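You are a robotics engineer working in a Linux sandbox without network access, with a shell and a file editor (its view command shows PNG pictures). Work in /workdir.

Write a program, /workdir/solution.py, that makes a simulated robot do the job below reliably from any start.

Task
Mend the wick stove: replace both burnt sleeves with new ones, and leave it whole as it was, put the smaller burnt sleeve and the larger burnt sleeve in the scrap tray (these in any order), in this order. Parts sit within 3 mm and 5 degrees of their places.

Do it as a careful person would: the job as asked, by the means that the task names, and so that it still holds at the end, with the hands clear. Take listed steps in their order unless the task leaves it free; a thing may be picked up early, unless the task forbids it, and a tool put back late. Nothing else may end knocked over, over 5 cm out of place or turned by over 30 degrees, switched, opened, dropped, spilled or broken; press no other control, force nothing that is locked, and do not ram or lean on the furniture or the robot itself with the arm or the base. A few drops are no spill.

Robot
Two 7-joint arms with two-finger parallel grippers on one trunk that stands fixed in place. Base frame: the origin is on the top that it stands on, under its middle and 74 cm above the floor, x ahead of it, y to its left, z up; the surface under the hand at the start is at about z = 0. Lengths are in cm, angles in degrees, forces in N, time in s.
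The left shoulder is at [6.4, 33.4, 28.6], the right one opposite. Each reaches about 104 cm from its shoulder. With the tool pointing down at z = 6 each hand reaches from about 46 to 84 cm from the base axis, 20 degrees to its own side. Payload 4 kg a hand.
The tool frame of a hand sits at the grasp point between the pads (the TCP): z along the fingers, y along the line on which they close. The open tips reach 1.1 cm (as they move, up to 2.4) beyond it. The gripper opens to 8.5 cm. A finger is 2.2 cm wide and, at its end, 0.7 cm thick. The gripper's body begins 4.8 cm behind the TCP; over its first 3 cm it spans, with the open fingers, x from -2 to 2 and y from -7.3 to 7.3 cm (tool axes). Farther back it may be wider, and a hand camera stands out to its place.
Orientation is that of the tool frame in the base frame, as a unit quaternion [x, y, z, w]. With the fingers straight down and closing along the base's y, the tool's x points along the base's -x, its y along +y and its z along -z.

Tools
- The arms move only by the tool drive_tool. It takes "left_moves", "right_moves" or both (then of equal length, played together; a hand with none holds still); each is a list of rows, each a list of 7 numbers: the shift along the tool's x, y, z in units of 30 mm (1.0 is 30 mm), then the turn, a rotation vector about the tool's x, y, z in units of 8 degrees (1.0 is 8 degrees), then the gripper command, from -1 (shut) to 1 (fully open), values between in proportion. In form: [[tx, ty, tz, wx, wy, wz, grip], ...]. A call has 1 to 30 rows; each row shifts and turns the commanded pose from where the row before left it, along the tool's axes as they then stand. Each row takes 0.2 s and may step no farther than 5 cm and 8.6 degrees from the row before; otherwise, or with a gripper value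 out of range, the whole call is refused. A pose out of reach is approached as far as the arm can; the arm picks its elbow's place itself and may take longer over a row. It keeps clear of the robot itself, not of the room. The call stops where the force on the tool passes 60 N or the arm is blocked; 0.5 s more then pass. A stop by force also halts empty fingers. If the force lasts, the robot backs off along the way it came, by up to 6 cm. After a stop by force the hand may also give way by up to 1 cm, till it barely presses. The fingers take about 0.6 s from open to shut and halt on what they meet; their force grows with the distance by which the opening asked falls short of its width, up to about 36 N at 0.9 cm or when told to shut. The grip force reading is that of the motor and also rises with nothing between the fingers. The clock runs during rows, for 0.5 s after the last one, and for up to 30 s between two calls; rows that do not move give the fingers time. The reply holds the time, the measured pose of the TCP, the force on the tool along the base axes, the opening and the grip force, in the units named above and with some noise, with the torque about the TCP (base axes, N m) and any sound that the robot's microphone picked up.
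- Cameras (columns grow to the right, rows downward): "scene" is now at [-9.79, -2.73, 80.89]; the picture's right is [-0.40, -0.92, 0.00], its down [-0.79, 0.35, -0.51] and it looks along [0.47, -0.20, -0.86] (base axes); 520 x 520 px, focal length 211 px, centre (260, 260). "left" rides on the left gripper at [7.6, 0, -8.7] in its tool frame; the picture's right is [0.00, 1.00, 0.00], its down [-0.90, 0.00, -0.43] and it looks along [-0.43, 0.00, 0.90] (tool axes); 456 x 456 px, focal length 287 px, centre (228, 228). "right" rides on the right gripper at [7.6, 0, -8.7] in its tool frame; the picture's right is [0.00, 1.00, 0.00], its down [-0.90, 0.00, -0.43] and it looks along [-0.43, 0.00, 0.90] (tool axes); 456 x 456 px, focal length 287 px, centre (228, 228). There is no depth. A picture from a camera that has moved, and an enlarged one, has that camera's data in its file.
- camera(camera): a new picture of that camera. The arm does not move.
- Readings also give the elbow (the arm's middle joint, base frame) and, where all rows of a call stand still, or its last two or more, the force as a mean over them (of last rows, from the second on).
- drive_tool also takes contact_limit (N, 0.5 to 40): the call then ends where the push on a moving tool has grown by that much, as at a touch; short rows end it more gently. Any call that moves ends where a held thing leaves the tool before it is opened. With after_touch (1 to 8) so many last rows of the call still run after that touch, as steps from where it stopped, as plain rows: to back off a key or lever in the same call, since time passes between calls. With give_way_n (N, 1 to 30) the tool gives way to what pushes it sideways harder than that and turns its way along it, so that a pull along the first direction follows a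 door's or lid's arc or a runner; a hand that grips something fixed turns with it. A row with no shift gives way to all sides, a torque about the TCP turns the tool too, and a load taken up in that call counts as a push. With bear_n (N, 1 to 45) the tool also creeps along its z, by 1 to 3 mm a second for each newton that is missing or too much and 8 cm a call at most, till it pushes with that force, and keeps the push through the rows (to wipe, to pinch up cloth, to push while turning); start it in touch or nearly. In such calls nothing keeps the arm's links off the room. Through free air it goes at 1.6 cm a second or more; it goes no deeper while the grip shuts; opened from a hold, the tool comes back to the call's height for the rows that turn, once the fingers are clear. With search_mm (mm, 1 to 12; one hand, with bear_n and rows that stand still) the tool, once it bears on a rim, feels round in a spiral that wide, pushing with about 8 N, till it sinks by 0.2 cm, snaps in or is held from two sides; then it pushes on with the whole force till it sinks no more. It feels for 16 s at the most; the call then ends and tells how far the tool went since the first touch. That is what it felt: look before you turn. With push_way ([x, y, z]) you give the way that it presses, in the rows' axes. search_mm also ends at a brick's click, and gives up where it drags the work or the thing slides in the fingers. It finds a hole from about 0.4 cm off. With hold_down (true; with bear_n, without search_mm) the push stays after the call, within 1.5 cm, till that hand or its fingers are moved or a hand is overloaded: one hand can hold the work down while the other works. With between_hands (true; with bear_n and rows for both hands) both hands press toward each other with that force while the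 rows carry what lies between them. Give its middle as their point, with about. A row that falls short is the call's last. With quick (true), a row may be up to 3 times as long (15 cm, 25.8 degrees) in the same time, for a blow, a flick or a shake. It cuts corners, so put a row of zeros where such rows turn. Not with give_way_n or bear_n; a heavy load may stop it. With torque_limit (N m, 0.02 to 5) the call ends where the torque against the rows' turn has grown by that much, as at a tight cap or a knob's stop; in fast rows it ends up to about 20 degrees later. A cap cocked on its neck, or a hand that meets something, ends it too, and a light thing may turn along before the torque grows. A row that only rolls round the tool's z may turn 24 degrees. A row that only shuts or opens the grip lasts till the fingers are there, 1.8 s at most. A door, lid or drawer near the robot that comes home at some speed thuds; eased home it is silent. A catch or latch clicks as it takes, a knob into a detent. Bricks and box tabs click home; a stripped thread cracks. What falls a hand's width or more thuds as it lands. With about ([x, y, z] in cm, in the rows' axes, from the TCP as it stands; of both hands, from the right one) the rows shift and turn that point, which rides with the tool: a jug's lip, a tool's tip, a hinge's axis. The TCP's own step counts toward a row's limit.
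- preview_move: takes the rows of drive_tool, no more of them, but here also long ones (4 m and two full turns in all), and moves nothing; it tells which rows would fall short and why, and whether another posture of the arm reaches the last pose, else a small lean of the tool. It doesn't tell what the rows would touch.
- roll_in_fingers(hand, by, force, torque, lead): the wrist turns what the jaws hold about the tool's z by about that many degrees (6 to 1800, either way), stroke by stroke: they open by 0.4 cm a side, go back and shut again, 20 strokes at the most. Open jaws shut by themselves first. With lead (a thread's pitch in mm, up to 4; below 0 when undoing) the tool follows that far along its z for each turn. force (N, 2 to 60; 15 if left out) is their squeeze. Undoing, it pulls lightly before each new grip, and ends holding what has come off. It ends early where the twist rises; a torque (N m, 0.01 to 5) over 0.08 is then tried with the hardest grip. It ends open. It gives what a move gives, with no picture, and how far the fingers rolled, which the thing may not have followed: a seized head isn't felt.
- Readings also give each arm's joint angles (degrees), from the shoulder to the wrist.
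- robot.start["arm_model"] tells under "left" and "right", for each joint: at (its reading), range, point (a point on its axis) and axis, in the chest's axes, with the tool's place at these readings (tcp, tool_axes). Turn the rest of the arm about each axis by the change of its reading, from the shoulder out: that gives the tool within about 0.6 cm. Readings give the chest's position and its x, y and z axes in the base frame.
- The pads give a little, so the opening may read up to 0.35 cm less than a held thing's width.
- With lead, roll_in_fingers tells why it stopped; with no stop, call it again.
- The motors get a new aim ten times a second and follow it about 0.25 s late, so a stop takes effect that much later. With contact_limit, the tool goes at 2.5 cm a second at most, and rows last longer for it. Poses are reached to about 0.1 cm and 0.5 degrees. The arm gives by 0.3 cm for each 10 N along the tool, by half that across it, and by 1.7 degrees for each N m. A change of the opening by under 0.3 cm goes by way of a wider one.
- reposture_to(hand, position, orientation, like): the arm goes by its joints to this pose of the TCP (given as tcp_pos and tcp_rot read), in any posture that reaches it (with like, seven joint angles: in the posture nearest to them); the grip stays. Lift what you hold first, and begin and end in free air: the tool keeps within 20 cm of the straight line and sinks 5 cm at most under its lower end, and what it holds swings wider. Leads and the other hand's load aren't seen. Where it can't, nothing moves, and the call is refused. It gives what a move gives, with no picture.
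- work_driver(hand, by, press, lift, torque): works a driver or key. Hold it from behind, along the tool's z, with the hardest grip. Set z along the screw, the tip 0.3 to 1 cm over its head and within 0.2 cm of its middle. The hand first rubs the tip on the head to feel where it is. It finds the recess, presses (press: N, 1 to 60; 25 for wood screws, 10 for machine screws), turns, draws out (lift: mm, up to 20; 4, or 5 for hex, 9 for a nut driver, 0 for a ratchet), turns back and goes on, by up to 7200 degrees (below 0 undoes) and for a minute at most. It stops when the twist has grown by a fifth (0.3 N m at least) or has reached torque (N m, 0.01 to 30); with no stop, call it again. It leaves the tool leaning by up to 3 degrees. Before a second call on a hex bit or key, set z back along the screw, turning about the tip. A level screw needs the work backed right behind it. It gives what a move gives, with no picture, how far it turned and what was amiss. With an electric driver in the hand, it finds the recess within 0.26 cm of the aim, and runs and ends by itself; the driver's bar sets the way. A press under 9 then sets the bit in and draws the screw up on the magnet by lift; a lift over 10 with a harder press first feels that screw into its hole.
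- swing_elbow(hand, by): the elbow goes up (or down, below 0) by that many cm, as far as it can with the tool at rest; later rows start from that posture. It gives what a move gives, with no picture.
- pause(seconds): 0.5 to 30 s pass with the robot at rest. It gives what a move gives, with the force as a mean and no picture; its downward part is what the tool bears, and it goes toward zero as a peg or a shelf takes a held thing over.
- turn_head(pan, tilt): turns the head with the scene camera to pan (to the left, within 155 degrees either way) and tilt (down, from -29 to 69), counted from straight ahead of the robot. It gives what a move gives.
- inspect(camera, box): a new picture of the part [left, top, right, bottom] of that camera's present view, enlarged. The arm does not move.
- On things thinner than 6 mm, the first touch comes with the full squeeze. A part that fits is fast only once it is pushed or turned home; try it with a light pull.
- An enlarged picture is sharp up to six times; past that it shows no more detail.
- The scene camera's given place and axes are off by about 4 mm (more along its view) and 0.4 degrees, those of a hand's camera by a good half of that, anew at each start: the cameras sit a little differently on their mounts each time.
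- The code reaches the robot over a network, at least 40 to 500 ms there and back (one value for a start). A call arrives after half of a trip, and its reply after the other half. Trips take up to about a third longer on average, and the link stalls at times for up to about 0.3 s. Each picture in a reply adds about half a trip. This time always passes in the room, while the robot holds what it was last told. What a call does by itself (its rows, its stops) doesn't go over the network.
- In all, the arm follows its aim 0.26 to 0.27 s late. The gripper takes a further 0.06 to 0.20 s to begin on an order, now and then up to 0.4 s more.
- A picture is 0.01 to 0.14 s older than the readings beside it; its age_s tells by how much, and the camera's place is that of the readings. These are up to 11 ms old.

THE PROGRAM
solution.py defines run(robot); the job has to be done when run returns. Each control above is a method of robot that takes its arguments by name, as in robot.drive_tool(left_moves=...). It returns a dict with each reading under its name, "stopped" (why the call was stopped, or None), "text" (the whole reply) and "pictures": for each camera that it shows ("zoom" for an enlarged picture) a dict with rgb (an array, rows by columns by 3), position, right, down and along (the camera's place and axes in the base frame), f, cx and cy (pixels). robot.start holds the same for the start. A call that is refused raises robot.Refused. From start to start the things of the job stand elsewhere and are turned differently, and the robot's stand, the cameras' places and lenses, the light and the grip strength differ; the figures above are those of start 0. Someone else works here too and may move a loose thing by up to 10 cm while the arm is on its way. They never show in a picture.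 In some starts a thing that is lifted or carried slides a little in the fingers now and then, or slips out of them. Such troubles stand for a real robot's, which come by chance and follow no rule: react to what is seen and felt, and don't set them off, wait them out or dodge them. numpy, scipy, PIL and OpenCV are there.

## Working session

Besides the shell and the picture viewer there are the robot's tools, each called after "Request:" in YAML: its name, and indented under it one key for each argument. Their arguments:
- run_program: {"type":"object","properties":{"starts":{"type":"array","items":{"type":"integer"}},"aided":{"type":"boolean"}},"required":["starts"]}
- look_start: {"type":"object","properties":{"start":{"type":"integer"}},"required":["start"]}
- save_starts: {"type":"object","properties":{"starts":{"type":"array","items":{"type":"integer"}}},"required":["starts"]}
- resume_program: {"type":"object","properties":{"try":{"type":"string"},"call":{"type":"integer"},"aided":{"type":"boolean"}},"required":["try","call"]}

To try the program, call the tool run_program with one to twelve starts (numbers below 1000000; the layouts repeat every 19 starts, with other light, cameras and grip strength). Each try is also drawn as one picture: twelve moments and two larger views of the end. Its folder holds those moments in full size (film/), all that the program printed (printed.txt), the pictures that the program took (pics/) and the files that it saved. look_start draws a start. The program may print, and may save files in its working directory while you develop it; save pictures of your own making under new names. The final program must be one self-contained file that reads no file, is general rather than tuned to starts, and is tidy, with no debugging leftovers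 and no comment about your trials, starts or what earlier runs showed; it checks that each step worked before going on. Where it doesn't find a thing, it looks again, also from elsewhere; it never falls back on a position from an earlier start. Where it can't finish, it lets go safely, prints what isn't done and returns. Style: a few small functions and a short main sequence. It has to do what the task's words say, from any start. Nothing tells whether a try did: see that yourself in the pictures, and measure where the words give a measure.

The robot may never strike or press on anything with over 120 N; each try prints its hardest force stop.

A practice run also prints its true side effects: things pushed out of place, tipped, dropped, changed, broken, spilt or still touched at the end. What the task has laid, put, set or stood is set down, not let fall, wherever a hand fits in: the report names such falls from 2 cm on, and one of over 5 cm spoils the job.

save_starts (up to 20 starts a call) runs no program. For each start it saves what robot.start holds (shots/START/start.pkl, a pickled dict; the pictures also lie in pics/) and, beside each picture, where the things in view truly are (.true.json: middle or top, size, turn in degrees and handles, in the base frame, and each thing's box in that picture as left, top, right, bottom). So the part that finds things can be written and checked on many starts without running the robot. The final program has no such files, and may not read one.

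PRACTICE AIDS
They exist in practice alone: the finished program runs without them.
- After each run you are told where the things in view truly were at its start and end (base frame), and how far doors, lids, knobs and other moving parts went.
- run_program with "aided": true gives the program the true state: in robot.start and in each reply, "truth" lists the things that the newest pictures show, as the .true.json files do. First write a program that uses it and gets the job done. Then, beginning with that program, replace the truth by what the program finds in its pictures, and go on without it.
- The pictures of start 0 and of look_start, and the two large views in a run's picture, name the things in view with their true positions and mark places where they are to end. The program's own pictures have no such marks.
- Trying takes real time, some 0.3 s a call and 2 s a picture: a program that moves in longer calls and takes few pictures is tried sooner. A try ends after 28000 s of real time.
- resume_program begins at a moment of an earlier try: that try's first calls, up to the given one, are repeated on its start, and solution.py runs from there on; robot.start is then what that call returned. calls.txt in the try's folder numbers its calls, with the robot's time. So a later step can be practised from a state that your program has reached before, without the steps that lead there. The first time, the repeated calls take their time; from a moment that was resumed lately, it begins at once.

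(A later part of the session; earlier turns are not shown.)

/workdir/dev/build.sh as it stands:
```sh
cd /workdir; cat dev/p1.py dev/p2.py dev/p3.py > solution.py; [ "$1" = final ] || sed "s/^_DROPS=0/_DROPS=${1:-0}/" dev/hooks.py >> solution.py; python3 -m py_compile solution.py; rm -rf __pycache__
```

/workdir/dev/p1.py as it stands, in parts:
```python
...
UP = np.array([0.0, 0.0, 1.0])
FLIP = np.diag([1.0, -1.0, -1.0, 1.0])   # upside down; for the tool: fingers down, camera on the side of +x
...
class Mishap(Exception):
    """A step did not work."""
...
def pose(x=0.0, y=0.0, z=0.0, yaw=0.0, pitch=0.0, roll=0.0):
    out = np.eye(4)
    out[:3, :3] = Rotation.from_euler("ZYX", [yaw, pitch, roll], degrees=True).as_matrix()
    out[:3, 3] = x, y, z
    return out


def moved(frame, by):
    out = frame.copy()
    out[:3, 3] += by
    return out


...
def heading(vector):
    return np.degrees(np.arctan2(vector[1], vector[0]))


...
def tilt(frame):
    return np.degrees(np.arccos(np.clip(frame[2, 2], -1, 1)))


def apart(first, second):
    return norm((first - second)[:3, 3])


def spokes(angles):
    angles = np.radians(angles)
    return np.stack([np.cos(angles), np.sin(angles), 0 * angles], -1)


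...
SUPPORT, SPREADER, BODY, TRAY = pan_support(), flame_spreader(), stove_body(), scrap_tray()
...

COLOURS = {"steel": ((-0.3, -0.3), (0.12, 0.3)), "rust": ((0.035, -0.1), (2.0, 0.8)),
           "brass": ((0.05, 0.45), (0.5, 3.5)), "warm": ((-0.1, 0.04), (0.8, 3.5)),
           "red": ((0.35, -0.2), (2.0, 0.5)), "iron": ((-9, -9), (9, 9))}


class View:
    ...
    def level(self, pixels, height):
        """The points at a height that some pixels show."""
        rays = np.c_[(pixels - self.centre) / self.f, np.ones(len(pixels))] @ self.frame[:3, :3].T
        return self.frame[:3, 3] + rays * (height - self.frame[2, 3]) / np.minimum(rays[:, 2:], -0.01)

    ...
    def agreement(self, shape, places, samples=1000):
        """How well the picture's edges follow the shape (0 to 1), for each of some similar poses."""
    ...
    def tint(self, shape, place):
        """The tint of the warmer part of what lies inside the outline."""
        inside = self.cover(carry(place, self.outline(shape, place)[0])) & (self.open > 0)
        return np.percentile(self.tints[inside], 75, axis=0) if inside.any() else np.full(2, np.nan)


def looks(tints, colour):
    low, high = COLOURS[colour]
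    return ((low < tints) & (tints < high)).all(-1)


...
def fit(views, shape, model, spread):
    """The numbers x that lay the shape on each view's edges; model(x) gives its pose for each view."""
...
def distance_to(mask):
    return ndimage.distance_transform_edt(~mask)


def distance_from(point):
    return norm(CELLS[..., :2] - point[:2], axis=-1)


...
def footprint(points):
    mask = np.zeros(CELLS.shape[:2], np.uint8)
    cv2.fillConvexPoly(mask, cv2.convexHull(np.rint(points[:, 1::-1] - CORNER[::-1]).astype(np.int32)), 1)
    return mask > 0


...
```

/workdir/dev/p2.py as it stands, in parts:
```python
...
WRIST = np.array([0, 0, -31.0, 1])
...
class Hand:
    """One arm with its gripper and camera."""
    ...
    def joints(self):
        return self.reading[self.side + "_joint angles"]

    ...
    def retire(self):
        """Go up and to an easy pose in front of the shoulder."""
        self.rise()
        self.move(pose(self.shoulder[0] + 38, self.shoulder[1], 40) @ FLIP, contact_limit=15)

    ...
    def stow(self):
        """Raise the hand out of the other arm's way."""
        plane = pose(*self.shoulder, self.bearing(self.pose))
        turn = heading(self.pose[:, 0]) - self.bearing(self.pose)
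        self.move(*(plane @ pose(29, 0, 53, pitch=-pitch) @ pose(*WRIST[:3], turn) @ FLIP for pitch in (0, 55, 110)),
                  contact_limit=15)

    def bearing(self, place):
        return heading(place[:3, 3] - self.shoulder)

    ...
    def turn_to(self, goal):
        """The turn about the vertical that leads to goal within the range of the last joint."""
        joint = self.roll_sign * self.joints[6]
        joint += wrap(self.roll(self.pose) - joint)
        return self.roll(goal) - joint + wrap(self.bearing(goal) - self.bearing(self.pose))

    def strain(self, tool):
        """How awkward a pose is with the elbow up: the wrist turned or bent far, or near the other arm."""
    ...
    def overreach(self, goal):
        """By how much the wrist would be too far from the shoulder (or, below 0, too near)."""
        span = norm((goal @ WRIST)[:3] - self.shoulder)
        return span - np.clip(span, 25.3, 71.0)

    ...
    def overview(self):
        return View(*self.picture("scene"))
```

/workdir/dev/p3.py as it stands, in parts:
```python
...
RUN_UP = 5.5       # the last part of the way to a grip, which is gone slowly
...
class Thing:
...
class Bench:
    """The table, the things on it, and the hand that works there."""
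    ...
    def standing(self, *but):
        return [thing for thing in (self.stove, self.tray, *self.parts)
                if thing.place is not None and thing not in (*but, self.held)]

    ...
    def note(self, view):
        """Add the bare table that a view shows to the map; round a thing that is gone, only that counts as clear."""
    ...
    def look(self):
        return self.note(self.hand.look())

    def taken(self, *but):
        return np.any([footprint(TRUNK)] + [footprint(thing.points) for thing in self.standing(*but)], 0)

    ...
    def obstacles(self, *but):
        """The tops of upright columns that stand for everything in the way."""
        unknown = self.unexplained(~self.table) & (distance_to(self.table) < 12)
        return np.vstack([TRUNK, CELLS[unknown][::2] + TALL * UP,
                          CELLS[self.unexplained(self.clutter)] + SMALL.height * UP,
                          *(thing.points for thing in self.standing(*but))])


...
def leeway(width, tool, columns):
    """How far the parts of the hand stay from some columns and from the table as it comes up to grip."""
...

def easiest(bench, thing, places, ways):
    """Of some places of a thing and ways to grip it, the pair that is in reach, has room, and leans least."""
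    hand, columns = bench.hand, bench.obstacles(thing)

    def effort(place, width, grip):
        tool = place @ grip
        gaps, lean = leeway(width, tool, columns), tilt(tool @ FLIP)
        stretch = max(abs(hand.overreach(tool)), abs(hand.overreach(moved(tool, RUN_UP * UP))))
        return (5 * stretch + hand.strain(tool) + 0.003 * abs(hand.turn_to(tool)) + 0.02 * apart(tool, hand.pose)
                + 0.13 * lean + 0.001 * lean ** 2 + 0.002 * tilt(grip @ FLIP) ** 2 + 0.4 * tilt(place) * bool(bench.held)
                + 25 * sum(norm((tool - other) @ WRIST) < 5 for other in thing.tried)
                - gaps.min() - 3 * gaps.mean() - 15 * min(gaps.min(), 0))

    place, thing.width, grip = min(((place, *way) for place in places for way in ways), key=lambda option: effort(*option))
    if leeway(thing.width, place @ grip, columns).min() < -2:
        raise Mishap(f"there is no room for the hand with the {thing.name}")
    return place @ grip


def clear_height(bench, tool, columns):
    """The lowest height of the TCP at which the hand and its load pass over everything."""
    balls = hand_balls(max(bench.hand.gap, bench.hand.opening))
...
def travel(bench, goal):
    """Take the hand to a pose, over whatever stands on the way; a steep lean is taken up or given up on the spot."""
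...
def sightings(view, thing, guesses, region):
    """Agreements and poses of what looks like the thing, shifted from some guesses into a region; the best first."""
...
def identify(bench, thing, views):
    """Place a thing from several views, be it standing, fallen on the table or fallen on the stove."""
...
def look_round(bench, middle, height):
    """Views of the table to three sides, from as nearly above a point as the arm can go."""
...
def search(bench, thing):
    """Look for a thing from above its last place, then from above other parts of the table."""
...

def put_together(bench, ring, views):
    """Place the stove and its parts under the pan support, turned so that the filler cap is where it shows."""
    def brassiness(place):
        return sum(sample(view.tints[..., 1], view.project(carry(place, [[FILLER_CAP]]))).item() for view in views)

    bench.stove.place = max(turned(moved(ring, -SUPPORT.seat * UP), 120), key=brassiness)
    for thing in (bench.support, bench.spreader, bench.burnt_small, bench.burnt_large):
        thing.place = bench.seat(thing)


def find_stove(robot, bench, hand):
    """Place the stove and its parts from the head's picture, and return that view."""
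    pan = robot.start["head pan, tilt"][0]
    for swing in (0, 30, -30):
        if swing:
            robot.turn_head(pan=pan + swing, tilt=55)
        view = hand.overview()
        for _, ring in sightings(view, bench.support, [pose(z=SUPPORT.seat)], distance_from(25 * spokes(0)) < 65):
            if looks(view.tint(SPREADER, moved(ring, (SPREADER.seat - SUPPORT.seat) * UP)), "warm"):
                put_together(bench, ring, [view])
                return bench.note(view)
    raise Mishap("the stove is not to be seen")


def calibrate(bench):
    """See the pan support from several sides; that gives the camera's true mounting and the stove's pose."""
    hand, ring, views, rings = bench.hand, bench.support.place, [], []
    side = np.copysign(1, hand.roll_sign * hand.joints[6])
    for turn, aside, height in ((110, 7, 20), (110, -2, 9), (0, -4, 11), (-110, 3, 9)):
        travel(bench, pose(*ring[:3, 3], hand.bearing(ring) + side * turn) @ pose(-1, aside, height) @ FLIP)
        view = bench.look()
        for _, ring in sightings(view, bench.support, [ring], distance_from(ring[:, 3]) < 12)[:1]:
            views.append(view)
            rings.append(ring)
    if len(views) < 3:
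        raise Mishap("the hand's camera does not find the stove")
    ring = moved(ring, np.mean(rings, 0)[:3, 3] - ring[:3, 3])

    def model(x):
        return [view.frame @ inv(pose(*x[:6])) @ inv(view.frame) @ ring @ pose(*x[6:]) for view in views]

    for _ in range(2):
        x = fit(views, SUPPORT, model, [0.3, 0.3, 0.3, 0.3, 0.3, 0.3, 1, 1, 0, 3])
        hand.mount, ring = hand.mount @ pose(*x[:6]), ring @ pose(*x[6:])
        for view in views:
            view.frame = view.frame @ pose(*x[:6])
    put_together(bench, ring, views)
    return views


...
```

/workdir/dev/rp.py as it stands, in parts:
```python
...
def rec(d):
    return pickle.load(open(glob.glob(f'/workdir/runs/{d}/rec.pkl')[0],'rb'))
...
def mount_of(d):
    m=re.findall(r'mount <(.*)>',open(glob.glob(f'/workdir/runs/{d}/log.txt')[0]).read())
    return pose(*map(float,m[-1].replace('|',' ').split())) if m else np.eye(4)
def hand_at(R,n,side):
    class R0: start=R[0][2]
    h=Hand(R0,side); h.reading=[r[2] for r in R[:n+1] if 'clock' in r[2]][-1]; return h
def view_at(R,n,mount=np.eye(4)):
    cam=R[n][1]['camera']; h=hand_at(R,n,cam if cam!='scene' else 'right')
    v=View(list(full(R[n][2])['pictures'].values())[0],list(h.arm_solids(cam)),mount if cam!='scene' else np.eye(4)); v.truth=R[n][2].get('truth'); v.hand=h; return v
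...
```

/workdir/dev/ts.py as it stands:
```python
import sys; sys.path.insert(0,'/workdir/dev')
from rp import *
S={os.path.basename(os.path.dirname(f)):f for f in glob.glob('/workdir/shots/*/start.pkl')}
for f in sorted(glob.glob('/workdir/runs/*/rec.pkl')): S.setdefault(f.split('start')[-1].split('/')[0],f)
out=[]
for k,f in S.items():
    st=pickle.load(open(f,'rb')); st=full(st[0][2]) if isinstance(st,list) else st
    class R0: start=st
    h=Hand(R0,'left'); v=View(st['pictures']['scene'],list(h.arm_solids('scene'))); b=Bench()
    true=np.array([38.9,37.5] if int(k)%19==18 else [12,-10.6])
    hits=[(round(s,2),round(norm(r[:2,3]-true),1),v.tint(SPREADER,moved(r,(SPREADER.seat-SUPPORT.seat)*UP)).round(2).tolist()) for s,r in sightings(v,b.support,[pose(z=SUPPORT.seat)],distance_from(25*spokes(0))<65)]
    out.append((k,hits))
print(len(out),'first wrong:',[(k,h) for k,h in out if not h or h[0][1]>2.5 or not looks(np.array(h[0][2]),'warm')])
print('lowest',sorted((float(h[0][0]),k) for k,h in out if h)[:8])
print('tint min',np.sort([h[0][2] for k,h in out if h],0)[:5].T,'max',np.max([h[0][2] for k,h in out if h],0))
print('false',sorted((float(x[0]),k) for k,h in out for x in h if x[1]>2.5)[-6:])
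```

```bash
cd /workdir; python3 - <<'E'
import sys; sys.path.insert(0,'/workdir/dev'); from ed import *
fn('p3','find_stove','''
def find_stove(bench, view):
    """Place the stove and its parts roughly, if the head's view shows the pan support over the brass spreader."""
    faint = replace(bench.support, shape=replace(SUPPORT, least=0.28))
    for _, ring in sightings(view, faint, [pose(z=SUPPORT.seat)], distance_from(25 * spokes(0)) < 65):
        if looks(view.tint(SPREADER, moved(ring, (SPREADER.seat - SUPPORT.seat) * UP)), "brass"):
            put_together(bench, ring, [view])
            bench.note(view)
            return True
    return False


def choose_hand(hands, point):
    """The hand that is nearer to a point; the other one is put out of its way."""
    hand, idle = sorted(hands, key=lambda option: norm(point - option.shoulder))
    idle.stow()
    hand.reading = idle.reading
    return hand
''')
sub('p3','''    """See the pan support from several sides; that gives the camera's true mounting and the stove's pose."""''',
'''    """Views of the pan support from several sides, if they agree; they fix the camera's mount and the stove's pose."""''')
sub('p3','''    if len(views) < 3:
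        raise Mishap("the hand's camera does not find the stove")
''','''    if len(views) < 3 or max(apart(ring, other) for other in rings) > 3:
        return []
''')
fn('p3','survey','''
def find_loose_things(bench, views):
    """Place the tray and the new sleeves, and finish the map of the table."""
    bench.note(bench.hand.overview())
    for thing in (bench.tray, bench.new_large, bench.new_small):
        if not identify(bench, thing, views):
            search(bench, thing)
    bench.table |= distance_to(bench.taken()) <= 2
    bench.core = footprint(np.array([*(thing.middle for thing in bench.standing()), *bench.hand.shoulders.values()]))


def survey(robot, bench):
    """Find the stove, turning the head if need be; choose a hand, check its camera, and find the other things."""
    hands = [Hand(robot, side) for side in ("left", "right")]
    view = hands[0].overview()
    gaze = view.level(view.centre[None], 0)[0]
    for swing in (30, -30, 0, 0):
        if find_stove(bench, view):
            bench.hand = bench.hand or choose_hand(hands, (gaze + bench.stove.middle) / 2)
            views = calibrate(bench)
            if views:
                middle = (gaze + robot.start[bench.hand.side + "_tcp_pos"]) / 2
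                return find_loose_things(bench, views[:1] + look_round(bench, middle, 44))
            bench.hand.retire()
        robot.turn_head(pan=robot.start["head pan, tilt"][0] + swing, tilt=55)
        view = (bench.hand or hands[0]).overview()
    raise Mishap("the stove is not to be found")
''')
sub('p1','''COLOURS = {"steel": ((-0.3, -0.3), (0.12, 0.3)), "rust": ((0.035, -0.1), (2.0, 0.8)),
           "brass": ((0.05, 0.45), (0.5, 3.5)), "warm": ((-0.1, 0.04), (0.8, 3.5)),
           "red": ((0.35, -0.2), (2.0, 0.5)), "iron": ((-9, -9), (9, 9))}
''','''# The least and the greatest tint of each colour.
COLOURS = {"steel": ((-0.3, -0.3), (0.12, 0.3)), "rust": ((0.035, -0.1), (2.0, 0.8)),
           "brass": ((0.05, 0.45), (0.5, 3.5)), "red": ((0.35, -0.2), (2.0, 0.5)), "iron": ((-9, -9), (9, 9))}
''')
E
cat dev/p[123].py | awk 'length>120{print length": "$0}'; grep -h 'mount <' runs/0{19,2}*/log.txt | sed 's/.*mount <//; s/[|>]/ /g' | awk '{d=sqrt($1*$1+$2*$2+$3*$3); print d}' | sort -rn | head -3;  python3 - <<'E'
import re,glob,numpy as np
W=[]
for f in glob.glob('/workdir/runs/0[12]*/log.txt'):
    if f[14:17]<'016': continue
    s=open(f).read(); s=s[s.index('> calibrate'):]; s=s[:s.index('< put_together')]
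    m=re.findall(r'< sightings \[\[([\d.]+) <(.*?)\|',s); p=np.array([x[1].split() for x in m],float); W.append((round(np.linalg.norm(p-p[-1],axis=1).max(),2),len(p),min(float(x[0]) for x in m)))
W=np.array(W); print(len(W),np.sort(W[:,0])[-4:],W[:,1].min(),np.sort(W[:,2])[:4])
E
```

```text
121:                 + 0.13 * lean + 0.001 * lean ** 2 + 0.002 * tilt(grip @ FLIP) ** 2 + 0.4 * tilt(place) * bool(bench.held)
123:     place, thing.width, grip = min(((place, *way) for place in places for way in ways), key=lambda option: effort(*option))
0.582495
0.563028
0.548179
69 [0.75 0.76 0.78 0.81] 3.0 [0.37 0.37 0.37 0.37]
```

```bash
cd /workdir; python3 - <<'E'
import re,glob,numpy as np,collections
W=[]; S=collections.defaultdict(list)
for f in glob.glob('/workdir/runs/0[12]*/log.txt'):
    if f[14:17]<'019' or f[14:17]=='022': continue
    t=open(f).read(); s=t[t.index('> calibrate'):]; s=s[:s.index('< put_together')]
    m=re.findall(r'< sightings \[\[([\d.]+) <(.*?)\|',s); W.append((sorted([float(x[0]) for x in m])[-3],f[14:-8],[float(x[0]) for x in m],re.findall('mount <(.*)\|',t)[-1]))
    for l in t.split('\n'):
        m=re.search(r'< check_hold (\w+) (.*) <.*> ([\d.]+) err \[(.*)\]',l)
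        if m: S['hold '+m[2]].append((float(m[3]),f[14:-8]))
        m=re.search(r'< spot ([\d.]+) <(.*)\|.*> ([\d.]+) (err)?',l)
        if m:
            x,y,z=map(float,m[2].split())
            k='stove' if z==0 and (np.hypot(x-12,y+10.6)<1 or np.hypot(x-38.9,y-37.5)<1) else 'z%.1f'%z
            S['spot '+k].append((float(m[3]),f[14:-8]))
for w in sorted(W)[:5]: print(w)
for k in sorted(S):
    if len(S[k])>8: print(k,len(S[k]),[s for s,_ in sorted(S[k])[:5]],sorted(S[k])[0][1],'median',np.median([s for s,_ in S[k]]))
E
```

```text
(0.38, '023_start48', [0.63, 0.37, 0.39, 0.38], '-0.07 0.07 -0.52')
(0.38, '024_start42', [0.57, 0.39, 0.38], '0.11 0.34 -0.46')
(0.39, '020_start35', [0.61, 0.48, 0.39], '-0.07 -0.05 -0.47')
(0.39, '023_start42', [0.57, 0.39, 0.39, 0.38], '0.11 0.24 -0.46')
(0.39, '024_start60', [0.59, 0.37, 0.4, 0.39], '-0.05 0.31 -0.31')
hold flame spreader 200 [0.53, 0.53, 0.66, 0.66, 0.66] 020_start29 median 0.76
hold larger burnt sleeve 188 [0.61, 0.62, 0.62, 0.63, 0.63] 024_start42 median 0.87
hold larger new sleeve 103 [0.56, 0.57, 0.61, 0.62, 0.63] 024_start151 median 0.77
hold pan support 195 [0.55, 0.57, 0.58, 0.58, 0.58] 019_start24 median 0.66
hold smaller burnt sleeve 188 [0.63, 0.63, 0.65, 0.65, 0.66] 020_start56 median 0.86
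hold smaller new sleeve 93 [0.58, 0.61, 0.63, 0.63, 0.63] 024_start151 median 0.73
spot stove 246 [0.34, 0.36, 0.36, 0.36, 0.37] 019_start56 median 0.49
spot z-0.0 12 [0.73, 0.82, 0.83, 0.83, 0.83] 024_start60 median 0.835
spot z0.0 912 [0.57, 0.58, 0.58, 0.59, 0.59] 024_start55 median 0.8
spot z0.4 230 [0.67, 0.69, 0.69, 0.69, 0.69] 020_start56 median 0.78
spot z16.2 241 [0.58, 0.61, 0.63, 0.64, 0.64] 024_start60 median 0.8
spot z19.6 191 [0.61, 0.62, 0.63, 0.63, 0.63] 024_start55 median 0.67
spot z8.5 330 [0.46, 0.47, 0.5, 0.55, 0.57] 019_start20 median 0.69<stdin>:6: SyntaxWarning: invalid escape sequence '\|'
```

```bash
cd /workdir; python3 - <<'E'
import sys; sys.path.insert(0,'/workdir/dev'); from ed import *
sub('p3','''    faint = replace(bench.support, shape=replace(SUPPORT, least=0.28))
    for _, ring in sightings(view, faint, [pose(z=SUPPORT.seat)], distance_from(25 * spokes(0)) < 65):
''','''    for ring in rings_near(view, pose(25, 0, SUPPORT.seat), 65):
''')
sub('p3','''        for _, ring in sightings(view, bench.support, [ring], distance_from(ring[:, 3]) < 12)[:1]:
''','''        for ring in rings_near(view, ring, 12)[:1]:
''')
sub('p3','''def put_together(bench''','''def rings_near(view, guess, radius):
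    """Poses in which the pan support may show to a camera whose mounting is only roughly known."""
    rough = Thing("pan support", replace(SUPPORT, least=0.25), "iron")
    return [ring for _, ring in sightings(view, rough, [guess], distance_from(guess[:, 3]) < radius)]


def put_together(bench''')
sub('p3','''                + 0.13 * lean + 0.001 * lean ** 2 + 0.002 * tilt(grip @ FLIP) ** 2 + 0.4 * tilt(place) * bool(bench.held)
                + 25 * sum(norm((tool - other) @ WRIST) < 5 for other in thing.tried)
                - gaps.min() - 3 * gaps.mean() - 15 * min(gaps.min(), 0))

    place, thing.width, grip = min(((place, *way) for place in places for way in ways), key=lambda option: effort(*option))
''','''XXX''')
fn('p3','easiest','''
def easiest(bench, thing, places, ways):
    """Of some places of a thing and ways to grip it, the pair that is in reach, has room, and leans least."""
    hand, columns = bench.hand, bench.obstacles(thing)

    def effort(option):
        place, (width, grip) = option
        tool = place @ grip
        gaps, lean = leeway(width, tool, columns), tilt(tool @ FLIP)
        stretch = max(abs(hand.overreach(tool)), abs(hand.overreach(moved(tool, RUN_UP * UP))))
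        way = 0.003 * abs(hand.turn_to(tool)) + 0.02 * apart(tool, hand.pose)
        slant = 0.13 * lean + 0.001 * lean ** 2 + 0.002 * tilt(grip @ FLIP) ** 2 + 0.4 * tilt(place) * bool(bench.held)
        failures = sum(norm((tool - other) @ WRIST) < 5 for other in thing.tried)
        room = gaps.min() + 3 * gaps.mean() + 15 * min(gaps.min(), 0)
        return 5 * stretch + hand.strain(tool) + way + slant + 25 * failures - room

    place, (thing.width, grip) = min(product(places, ways), key=effort)
    if leeway(thing.width, place @ grip, columns).min() < -2:
        raise Mishap(f"there is no room for the hand with the {thing.name}")
    return place @ grip
''')
E
grep -n -A6 XXX dev/p3.py; cat > dev/tc.py <<'E'
import sys; sys.path.insert(0,'/workdir/dev')
import rp; from rp import *
rng=np.random.default_rng(1); rp.travel=lambda *a:None
for d in sys.argv[1:]:
    R=rec(d); M=mount_of(d); idx=[i for i in range(len(R)) if R[i][0]=='camera' and R[i][1]['camera']!='scene'][:4]; out=[]
    for e in ([0,0,.9],[0,0,-.9],[.5,.5,-.6],[-.6,.4,.6],[.1,-.7,-.5]):
        E=M@pose(*e,*rng.normal(0,.3,3)); b=Bench(); b.hand=hand_at(R,idx[0],R[idx[0]][1]['camera'])
        assert find_stove(b,view_at(R,1)); it=iter(idx); b.look=lambda:view_at(R,next(it),E)
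        v=calibrate(b); out.append('%d:%.2f'%(len(v),apart(E@b.hand.mount,M)))
    print(d,*out)
E
```

```text
163:XXX    if leeway(thing.width, place @ grip, columns).min() < -2:
164-        raise Mishap(f"there is no room for the hand with the {thing.name}")
165-    return place @ grip
166-
167-
168-def clear_height(bench, tool, columns):
169-    """The lowest height of the TCP at which the hand and its load pass over everything."""
```

```bash
cd /workdir; sed -i 163,165d dev/p3.py; sed -n 157,168p dev/p3.py; python3 dev/tc.py 023_start48 024_start42 020_start35 024_start151 024_start60 019_start24; sed -i 's/sightings(v,b.support,/sightings(v,replace(b.support,shape=replace(SUPPORT,least=.25)),/' dev/ts.py; python3 dev/ts.py
```

```text
        return 5 * stretch + hand.strain(tool) + way + slant + 25 * failures - room

    place, (thing.width, grip) = min(product(places, ways), key=effort)
    if leeway(thing.width, place @ grip, columns).min() < -2:
        raise Mishap(f"there is no room for the hand with the {thing.name}")
    return place @ grip


def clear_height(bench, tool, columns):
    """The lowest height of the TCP at which the hand and its load pass over everything."""
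    balls = hand_balls(max(bench.hand.gap, bench.hand.opening))
    middles, radii = carry(tool, balls[:, :3]), balls[:, 3]
023_start48 4:0.01 4:0.01 4:0.03 4:1.77 4:0.54
024_start42 4:0.06 4:0.06 4:1.33 4:1.14 4:1.84
020_start35 4:0.15 4:0.15 4:0.15 4:1.30 4:0.48
024_start151 4:0.01 4:0.01 4:0.49 4:1.86 4:0.53
024_start60 4:0.00 4:0.01 4:1.41 4:1.64 4:1.67
019_start24 4:0.01 4:0.00 4:0.01 4:1.83 4:1.89Traceback (most recent call last):
  File "/workdir/dev/ts.py", line 13, in <module>
    print(len(out),'first wrong:',[(k,h) for k,h in out if not h or h[0][1]>2.5 or not looks(np.array(h[0][2]),'warm')])
                                                                                       ~~~~~^^^^^^^^^^^^^^^^^^^^^^^^^^
  File "<string>", line 328, in looks
KeyError: 'warm'
```

```bash
cd /workdir; python3 - <<'E'
import sys; sys.path.insert(0,'/workdir/dev'); from ed import *
fn('p3','calibrate','''
def reconcile(views, rings):
    """The correction of the camera's mounting that makes some sightings of the pan support agree, and its pose."""
    axes, spots = np.array([view.frame[:2, :3] for view in views]), np.array(rings)[:, :2, 3]
    shift = np.linalg.lstsq(np.vstack(axes - axes.mean(0)), (spots.mean(0) - spots).ravel(), rcond=0.3)[0]
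    mount, ring = pose(*shift), pose(*(spots + axes @ shift).mean(0), SUPPORT.seat, heading(rings[-1][:, 0]))

    def model(x):
        return [view.frame @ inv(view.frame @ mount @ pose(*x[:6])) @ ring @ pose(*x[6:]) for view in views]

    for _ in range(3):
        x = fit(views, SUPPORT, model, [0.3, 0.3, 0.3, 0.25, 0.25, 0.25, 1, 1, 0, 3])
        mount, ring = mount @ pose(*x[:6]), ring @ pose(*x[6:])
    return mount, ring


def calibrate(bench):
    """See the pan support from several sides to fix the camera's mounting and the stove's pose; the views that fit."""
    hand, ring, views, rings = bench.hand, bench.support.place, [], []
    side = np.copysign(1, hand.roll_sign * hand.joints[6])
    for turn, aside, height in ((110, 7, 20), (110, -2, 9), (0, -4, 11), (-110, 3, 9)):
        travel(bench, pose(*ring[:3, 3], hand.bearing(ring) + side * turn) @ pose(-1, aside, height) @ FLIP)
        view = bench.look()
        for ring in rings_near(view, ring, 12)[:1]:
            views.append(view)
            rings.append(ring)
    if len(views) < 3:
        return []
    mount, ring = reconcile(views, rings)
    for view in views:
        view.frame = view.frame @ mount
    if min(view.agreement(SUPPORT, ring[None])[0] for view in views) < SUPPORT.least:
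        return []
    hand.mount = mount
    put_together(bench, ring, views)
    return views
''')
E
sed -i "s/'warm'/'brass'/" dev/ts.py; python3 dev/ts.py & python3 dev/tc.py 023_start48 024_start42 020_start35 024_start151 024_start60 019_start24; wait
```

```text
88 first wrong: []
lowest [(0.42, '207'), (0.43, '10'), (0.43, '36'), (0.43, '6'), (0.44, '0'), (0.44, '19'), (0.44, '201'), (0.44, '30')]
tint min [[0.17       0.18000001 0.18000001 0.18000001 0.19      ]
 [0.61000001 0.63       0.63       0.63999999 0.63999999]] max [0.28       1.03999996]
false [(0.34, '0'), (0.34, '12'), (0.34, '211'), (0.34, '211'), (0.35, '8'), (0.36, '25')]
023_start48 4:0.01 4:0.01 4:0.01 4:0.01 4:0.01
024_start42 4:0.06 4:0.06 4:0.06 4:0.06 4:0.06
020_start35 4:0.15 4:0.15 4:0.15 4:0.15 4:0.15
024_start151 4:0.01 4:0.01 4:0.01 4:0.01 4:0.01
024_start60 4:0.01 4:0.01 4:0.01 4:0.01 4:0.01
019_start24 4:0.00 4:0.00 4:0.00 4:0.01 4:0.00
```

```bash
cd /workdir; cat > /tmp/q.py <<'E'
import sys; sys.path.insert(0,'/workdir/dev')
import rp; from rp import *
rp.travel=lambda *a:None; out=[]
for f in sorted(glob.glob('/workdir/runs/0[12]*/rec.pkl')):
    d=f.split('/')[-2]
    if d<'016': continue
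    R=rec(d); idx=[i for i in range(len(R)) if R[i][0]=='camera' and R[i][1]['camera']!='scene'][:4]
    b=Bench(); b.hand=hand_at(R,idx[0],R[idx[0]][1]['camera'])
    assert find_stove(b,view_at(R,1)); it=iter(idx); b.look=lambda:view_at(R,next(it))
    v=calibrate(b); true=np.array([38.9,37.5] if int(d.split('start')[1])%19==18 else [12.02,-10.6])
    out.append((len(v),min([x.agreement(SUPPORT,b.support.place[None])[0] for x in v],default=0),norm(b.stove.place[:2,3]-true)))
o=np.array(out); print(len(o),o[:,0].min(),np.sort(o[:,1])[:5].round(2),np.sort(o[:,2])[-5:].round(2))
E
python3 /tmp/q.py; cp dev/hooks.py /tmp/hooks_keep.py; sh dev/build.sh; cat >> solution.py <<'E'
_cal=calibrate
def calibrate(b):
    _S['cal']=_S.get('cal',0)+1; v=_cal(b)
    if _S['cal']<2: b.hand.mount=np.eye(4); return []
    return v
E
```

```text
Still running in the background as job /tmp/bash_jobs.1000/eba32c6fc0aa (pid 8139).
```

Request:
run_program:
  starts: [66,170]
  aided: true

```text
start 66: the program ran to its end; ended at 660 s after 280 calls; force stops 0; side effects: none; picture: runs/026_start66/film.png
truly, at the start (base frame, cm): new sleeve middle [55.6, -31.4, 3.4], turned -17.0 degrees; new sleeve middle [45.8, -44.1, 4.2], turned 30.0 degrees; flame spreader middle [12.0, -10.6, 17.6], turned -45.0 degrees; pan support middle [12.7, -9.9, 20.6], turned -45.0 degrees; burnt sleeve middle [12.0, -10.6, 11.9], turned -45.0 degrees; stove scrap top [38.6, -18.8, 0.4], turned -48.0 degrees; leaflet middle [59.2, -9.1, 13.3], turned -46.0 degrees
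truly, at the end (base frame, cm): new sleeve middle [12.0, -10.7, 11.9], turned 70.0 degrees; new sleeve middle [12.1, -10.6, 12.7], turned 75.0 degrees; flame spreader middle [12.0, -10.6, 17.6], turned -45.0 degrees; pan support middle [12.7, -10.0, 20.6], turned -45.0 degrees; burnt sleeve middle [40.3, -23.7, 4.6], turned -34.0 degrees; burnt sleeve middle [35.0, -16.5, 3.8], turned -90.0 degrees; stove scrap top [38.6, -18.8, 0.4], turned -48.0 degrees; scrap tray middle [38.6, -18.8, 1.3], turned -48.0 degrees; leaflet middle [59.2, -9.1, 13.3], turned -46.0 degrees
mishap #84 the arm was stopped on its way
found #93 larger burnt sleeve [ 12. -11.  12.] 0 err [-0.1   0.03 -0.  ] tilt 0
slid #174 larger new sleeve <-0.02 -0.06 -1.30|0.2 -0.6 0.2>
slid #198 flame spreader <-0.00 -0.11 -0.58|0.0 0.5 1.6>

start 170: the program ran to its end; ended at 512 s after 219 calls; force stops 0; side effects: none; picture: runs/026_start170/film.png
truly, at the start (base frame, cm): new sleeve middle [10.0, 2.3, 3.4], turned -135.0 degrees; new sleeve middle [17.1, -3.8, 4.2], turned -17.0 degrees; flame spreader middle [38.9, 37.5, 17.6], turned -135.0 degrees; pan support middle [39.6, 36.8, 20.6], turned -135.0 degrees; burnt sleeve middle [38.9, 37.5, 12.7], turned -135.0 degrees; burnt sleeve middle [38.9, 37.5, 11.9], turned -135.0 degrees; stove scrap top [24.3, 16.1, 0.4], turned -159.0 degrees; leaflet middle [41.0, -2.7, 13.3], turned -138.0 degrees; scrap tray middle [24.3, 16.1, 1.3], turned -159.0 degrees; wick stove body middle [38.7, 37.6, 10.4], turned -135.0 degrees
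truly, at the end (base frame, cm): new sleeve middle [38.9, 37.5, 11.9], turned -151.0 degrees; flame spreader middle [38.9, 37.5, 17.6], turned -136.0 degrees; pan support middle [39.6, 36.8, 20.6], turned -135.0 degrees; burnt sleeve middle [28.1, 19.8, 4.6], turned -146.0 degrees; burnt sleeve middle [20.8, 13.9, 3.8], turned -100.0 degrees; stove scrap top [24.3, 16.1, 0.4], turned -159.0 degrees; scrap tray middle [24.3, 16.1, 1.3], turned -159.0 degrees; leaflet middle [41.0, -2.7, 13.3], turned -138.0 degrees; wick stove body middle [38.8, 37.6, 10.4], turned -135.0 degrees
```

```bash
cd /workdir; cat /tmp/bash_jobs.1000/eba32c6fc0aa/stdout /tmp/bash_jobs.1000/eba32c6fc0aa/stderr; grep -c '> calibrate' runs/026*/log.txt; grep -c 'def reconcile' solution.py; tail -3 solution.py
```

```text
69 4.0 [0.6  0.61 0.61 0.61 0.61] [0.17 0.17 0.17 0.17 0.18]
runs/026_start170/log.txt:2
runs/026_start66/log.txt:2
1
    _S['cal']=_S.get('cal',0)+1; v=_cal(b)
    if _S['cal']<2: b.hand.mount=np.eye(4); return []
    return v
```

Request:
run_program:
  starts: [67,189]
  aided: true

```text
start 67: the program ran to its end; ended at 589 s after 239 calls; force stops 0; side effects: none; picture: runs/027_start67/film.png
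truly, at the start (base frame, cm): new sleeve middle [48.7, -51.1, 3.4], turned 95.0 degrees; new sleeve middle [34.3, -40.0, 4.2], turned -123.0 degrees; flame spreader middle [12.0, -10.6, 17.6], turned -45.0 degrees; pan support middle [12.7, -9.9, 20.6], turned -45.0 degrees; burnt sleeve middle [12.0, -10.6, 11.9], turned -45.0 degrees; stove scrap top [43.3, -22.9, 0.4], turned 137.0 degrees
truly, at the end (base frame, cm): new sleeve middle [11.9, -10.6, 11.9], turned 108.0 degrees; new sleeve middle [12.0, -10.6, 12.7], turned -111.0 degrees; flame spreader middle [12.0, -10.6, 17.6], turned -45.0 degrees; pan support middle [12.7, -9.9, 20.6], turned -45.0 degrees; burnt sleeve middle [45.2, -27.9, 4.6], turned -41.0 degrees; burnt sleeve middle [39.7, -20.9, 3.8], turned 142.0 degrees; stove scrap top [43.3, -22.9, 0.4], turned 137.0 degrees; leaflet middle [60.1, -13.0, 13.3], turned -42.0 degrees; scrap tray middle [43.3, -22.9, 1.3], turned 137.0 degrees
slid #85 larger burnt sleeve <0.08 0.00 -0.39|0.1 0.1 -0.1>
slid #105 smaller burnt sleeve <-0.03 0.02 -0.45|-0.7 -0.5 -0.1>

start 189: the program ran to its end; ended at 812 s after 325 calls; force stops 0; side effects: none; picture: runs/027_start189/film.png
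truly, at the start (base frame, cm): new sleeve middle [10.0, 2.3, 3.4], turned -135.0 degrees; new sleeve middle [17.1, -3.8, 4.2], turned -17.0 degrees; flame spreader middle [38.9, 37.5, 17.6], turned -135.0 degrees; pan support middle [39.6, 36.8, 20.6], turned -135.0 degrees; burnt sleeve middle [38.9, 37.5, 12.7], turned -135.0 degrees; burnt sleeve middle [38.9, 37.5, 11.9], turned -135.0 degrees; stove scrap top [24.3, 16.1, 0.4], turned -159.0 degrees; leaflet middle [41.0, -2.7, 13.3], turned -138.0 degrees; wick stove body middle [38.7, 37.6, 10.4], turned -135.0 degrees; scrap tray middle [24.3, 16.1, 1.3], turned -159.0 degrees
truly, at the end (base frame, cm): new sleeve middle [39.6, 36.1, 11.9], turned -132.0 degrees; flame spreader middle [39.6, 36.0, 17.6], turned -134.0 degrees; pan support middle [40.4, 35.4, 20.6], turned -132.0 degrees; burnt sleeve middle [28.1, 19.9, 4.6], turned 133.0 degrees; burnt sleeve middle [21.0, 13.7, 3.8], turned -54.0 degrees; stove scrap top [24.3, 16.1, 0.4], turned -159.0 degrees; scrap tray middle [24.3, 16.1, 1.3], turned -159.0 degrees; leaflet middle [41.0, -2.7, 13.3], turned -138.0 degrees; wick stove body middle [39.4, 36.2, 10.4], turned -132.0 degrees
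found #35 smaller new sleeve [17. -4.  4.] 0 err [ 0.32 -0.13  0.  ] tilt 0
mishap #100 the arm was stopped on its way
found #109 smaller burnt sleeve [31. 46.  4.] 54 err [0.13 0.03 0.  ] tilt 126
slid #129 smaller burnt sleeve <0.92 -0.15 -0.90|0.4 43.6 -0.5>
mishap #129 the smaller burnt sleeve has shifted on its way
moved #148 smaller burnt sleeve inf
moved #151 smaller burnt sleeve 6.6
moved #154 smaller burnt sleeve inf
found #161 smaller burnt sleeve [59. 57.  2.] 89 err [0.03 0.06 0.09] tilt 90
moved #166 stove 1.6
```

```bash
cd /workdir && sh dev/build.sh final && wc -l solution.py && awk 'length>120' solution.py | head && python -m pyflakes solution.py 2>&1 | head; cat dev/build.sh
```

```text
1463 solution.py
python3.13: No module named pyflakes
cd /workdir; cat dev/p1.py dev/p2.py dev/p3.py > solution.py; [ "$1" = final ] || sed "s/^_DROPS=0/_DROPS=${1:-0}/" dev/hooks.py >> solution.py; python3 -m py_compile solution.py; rm -rf __pycache__
```

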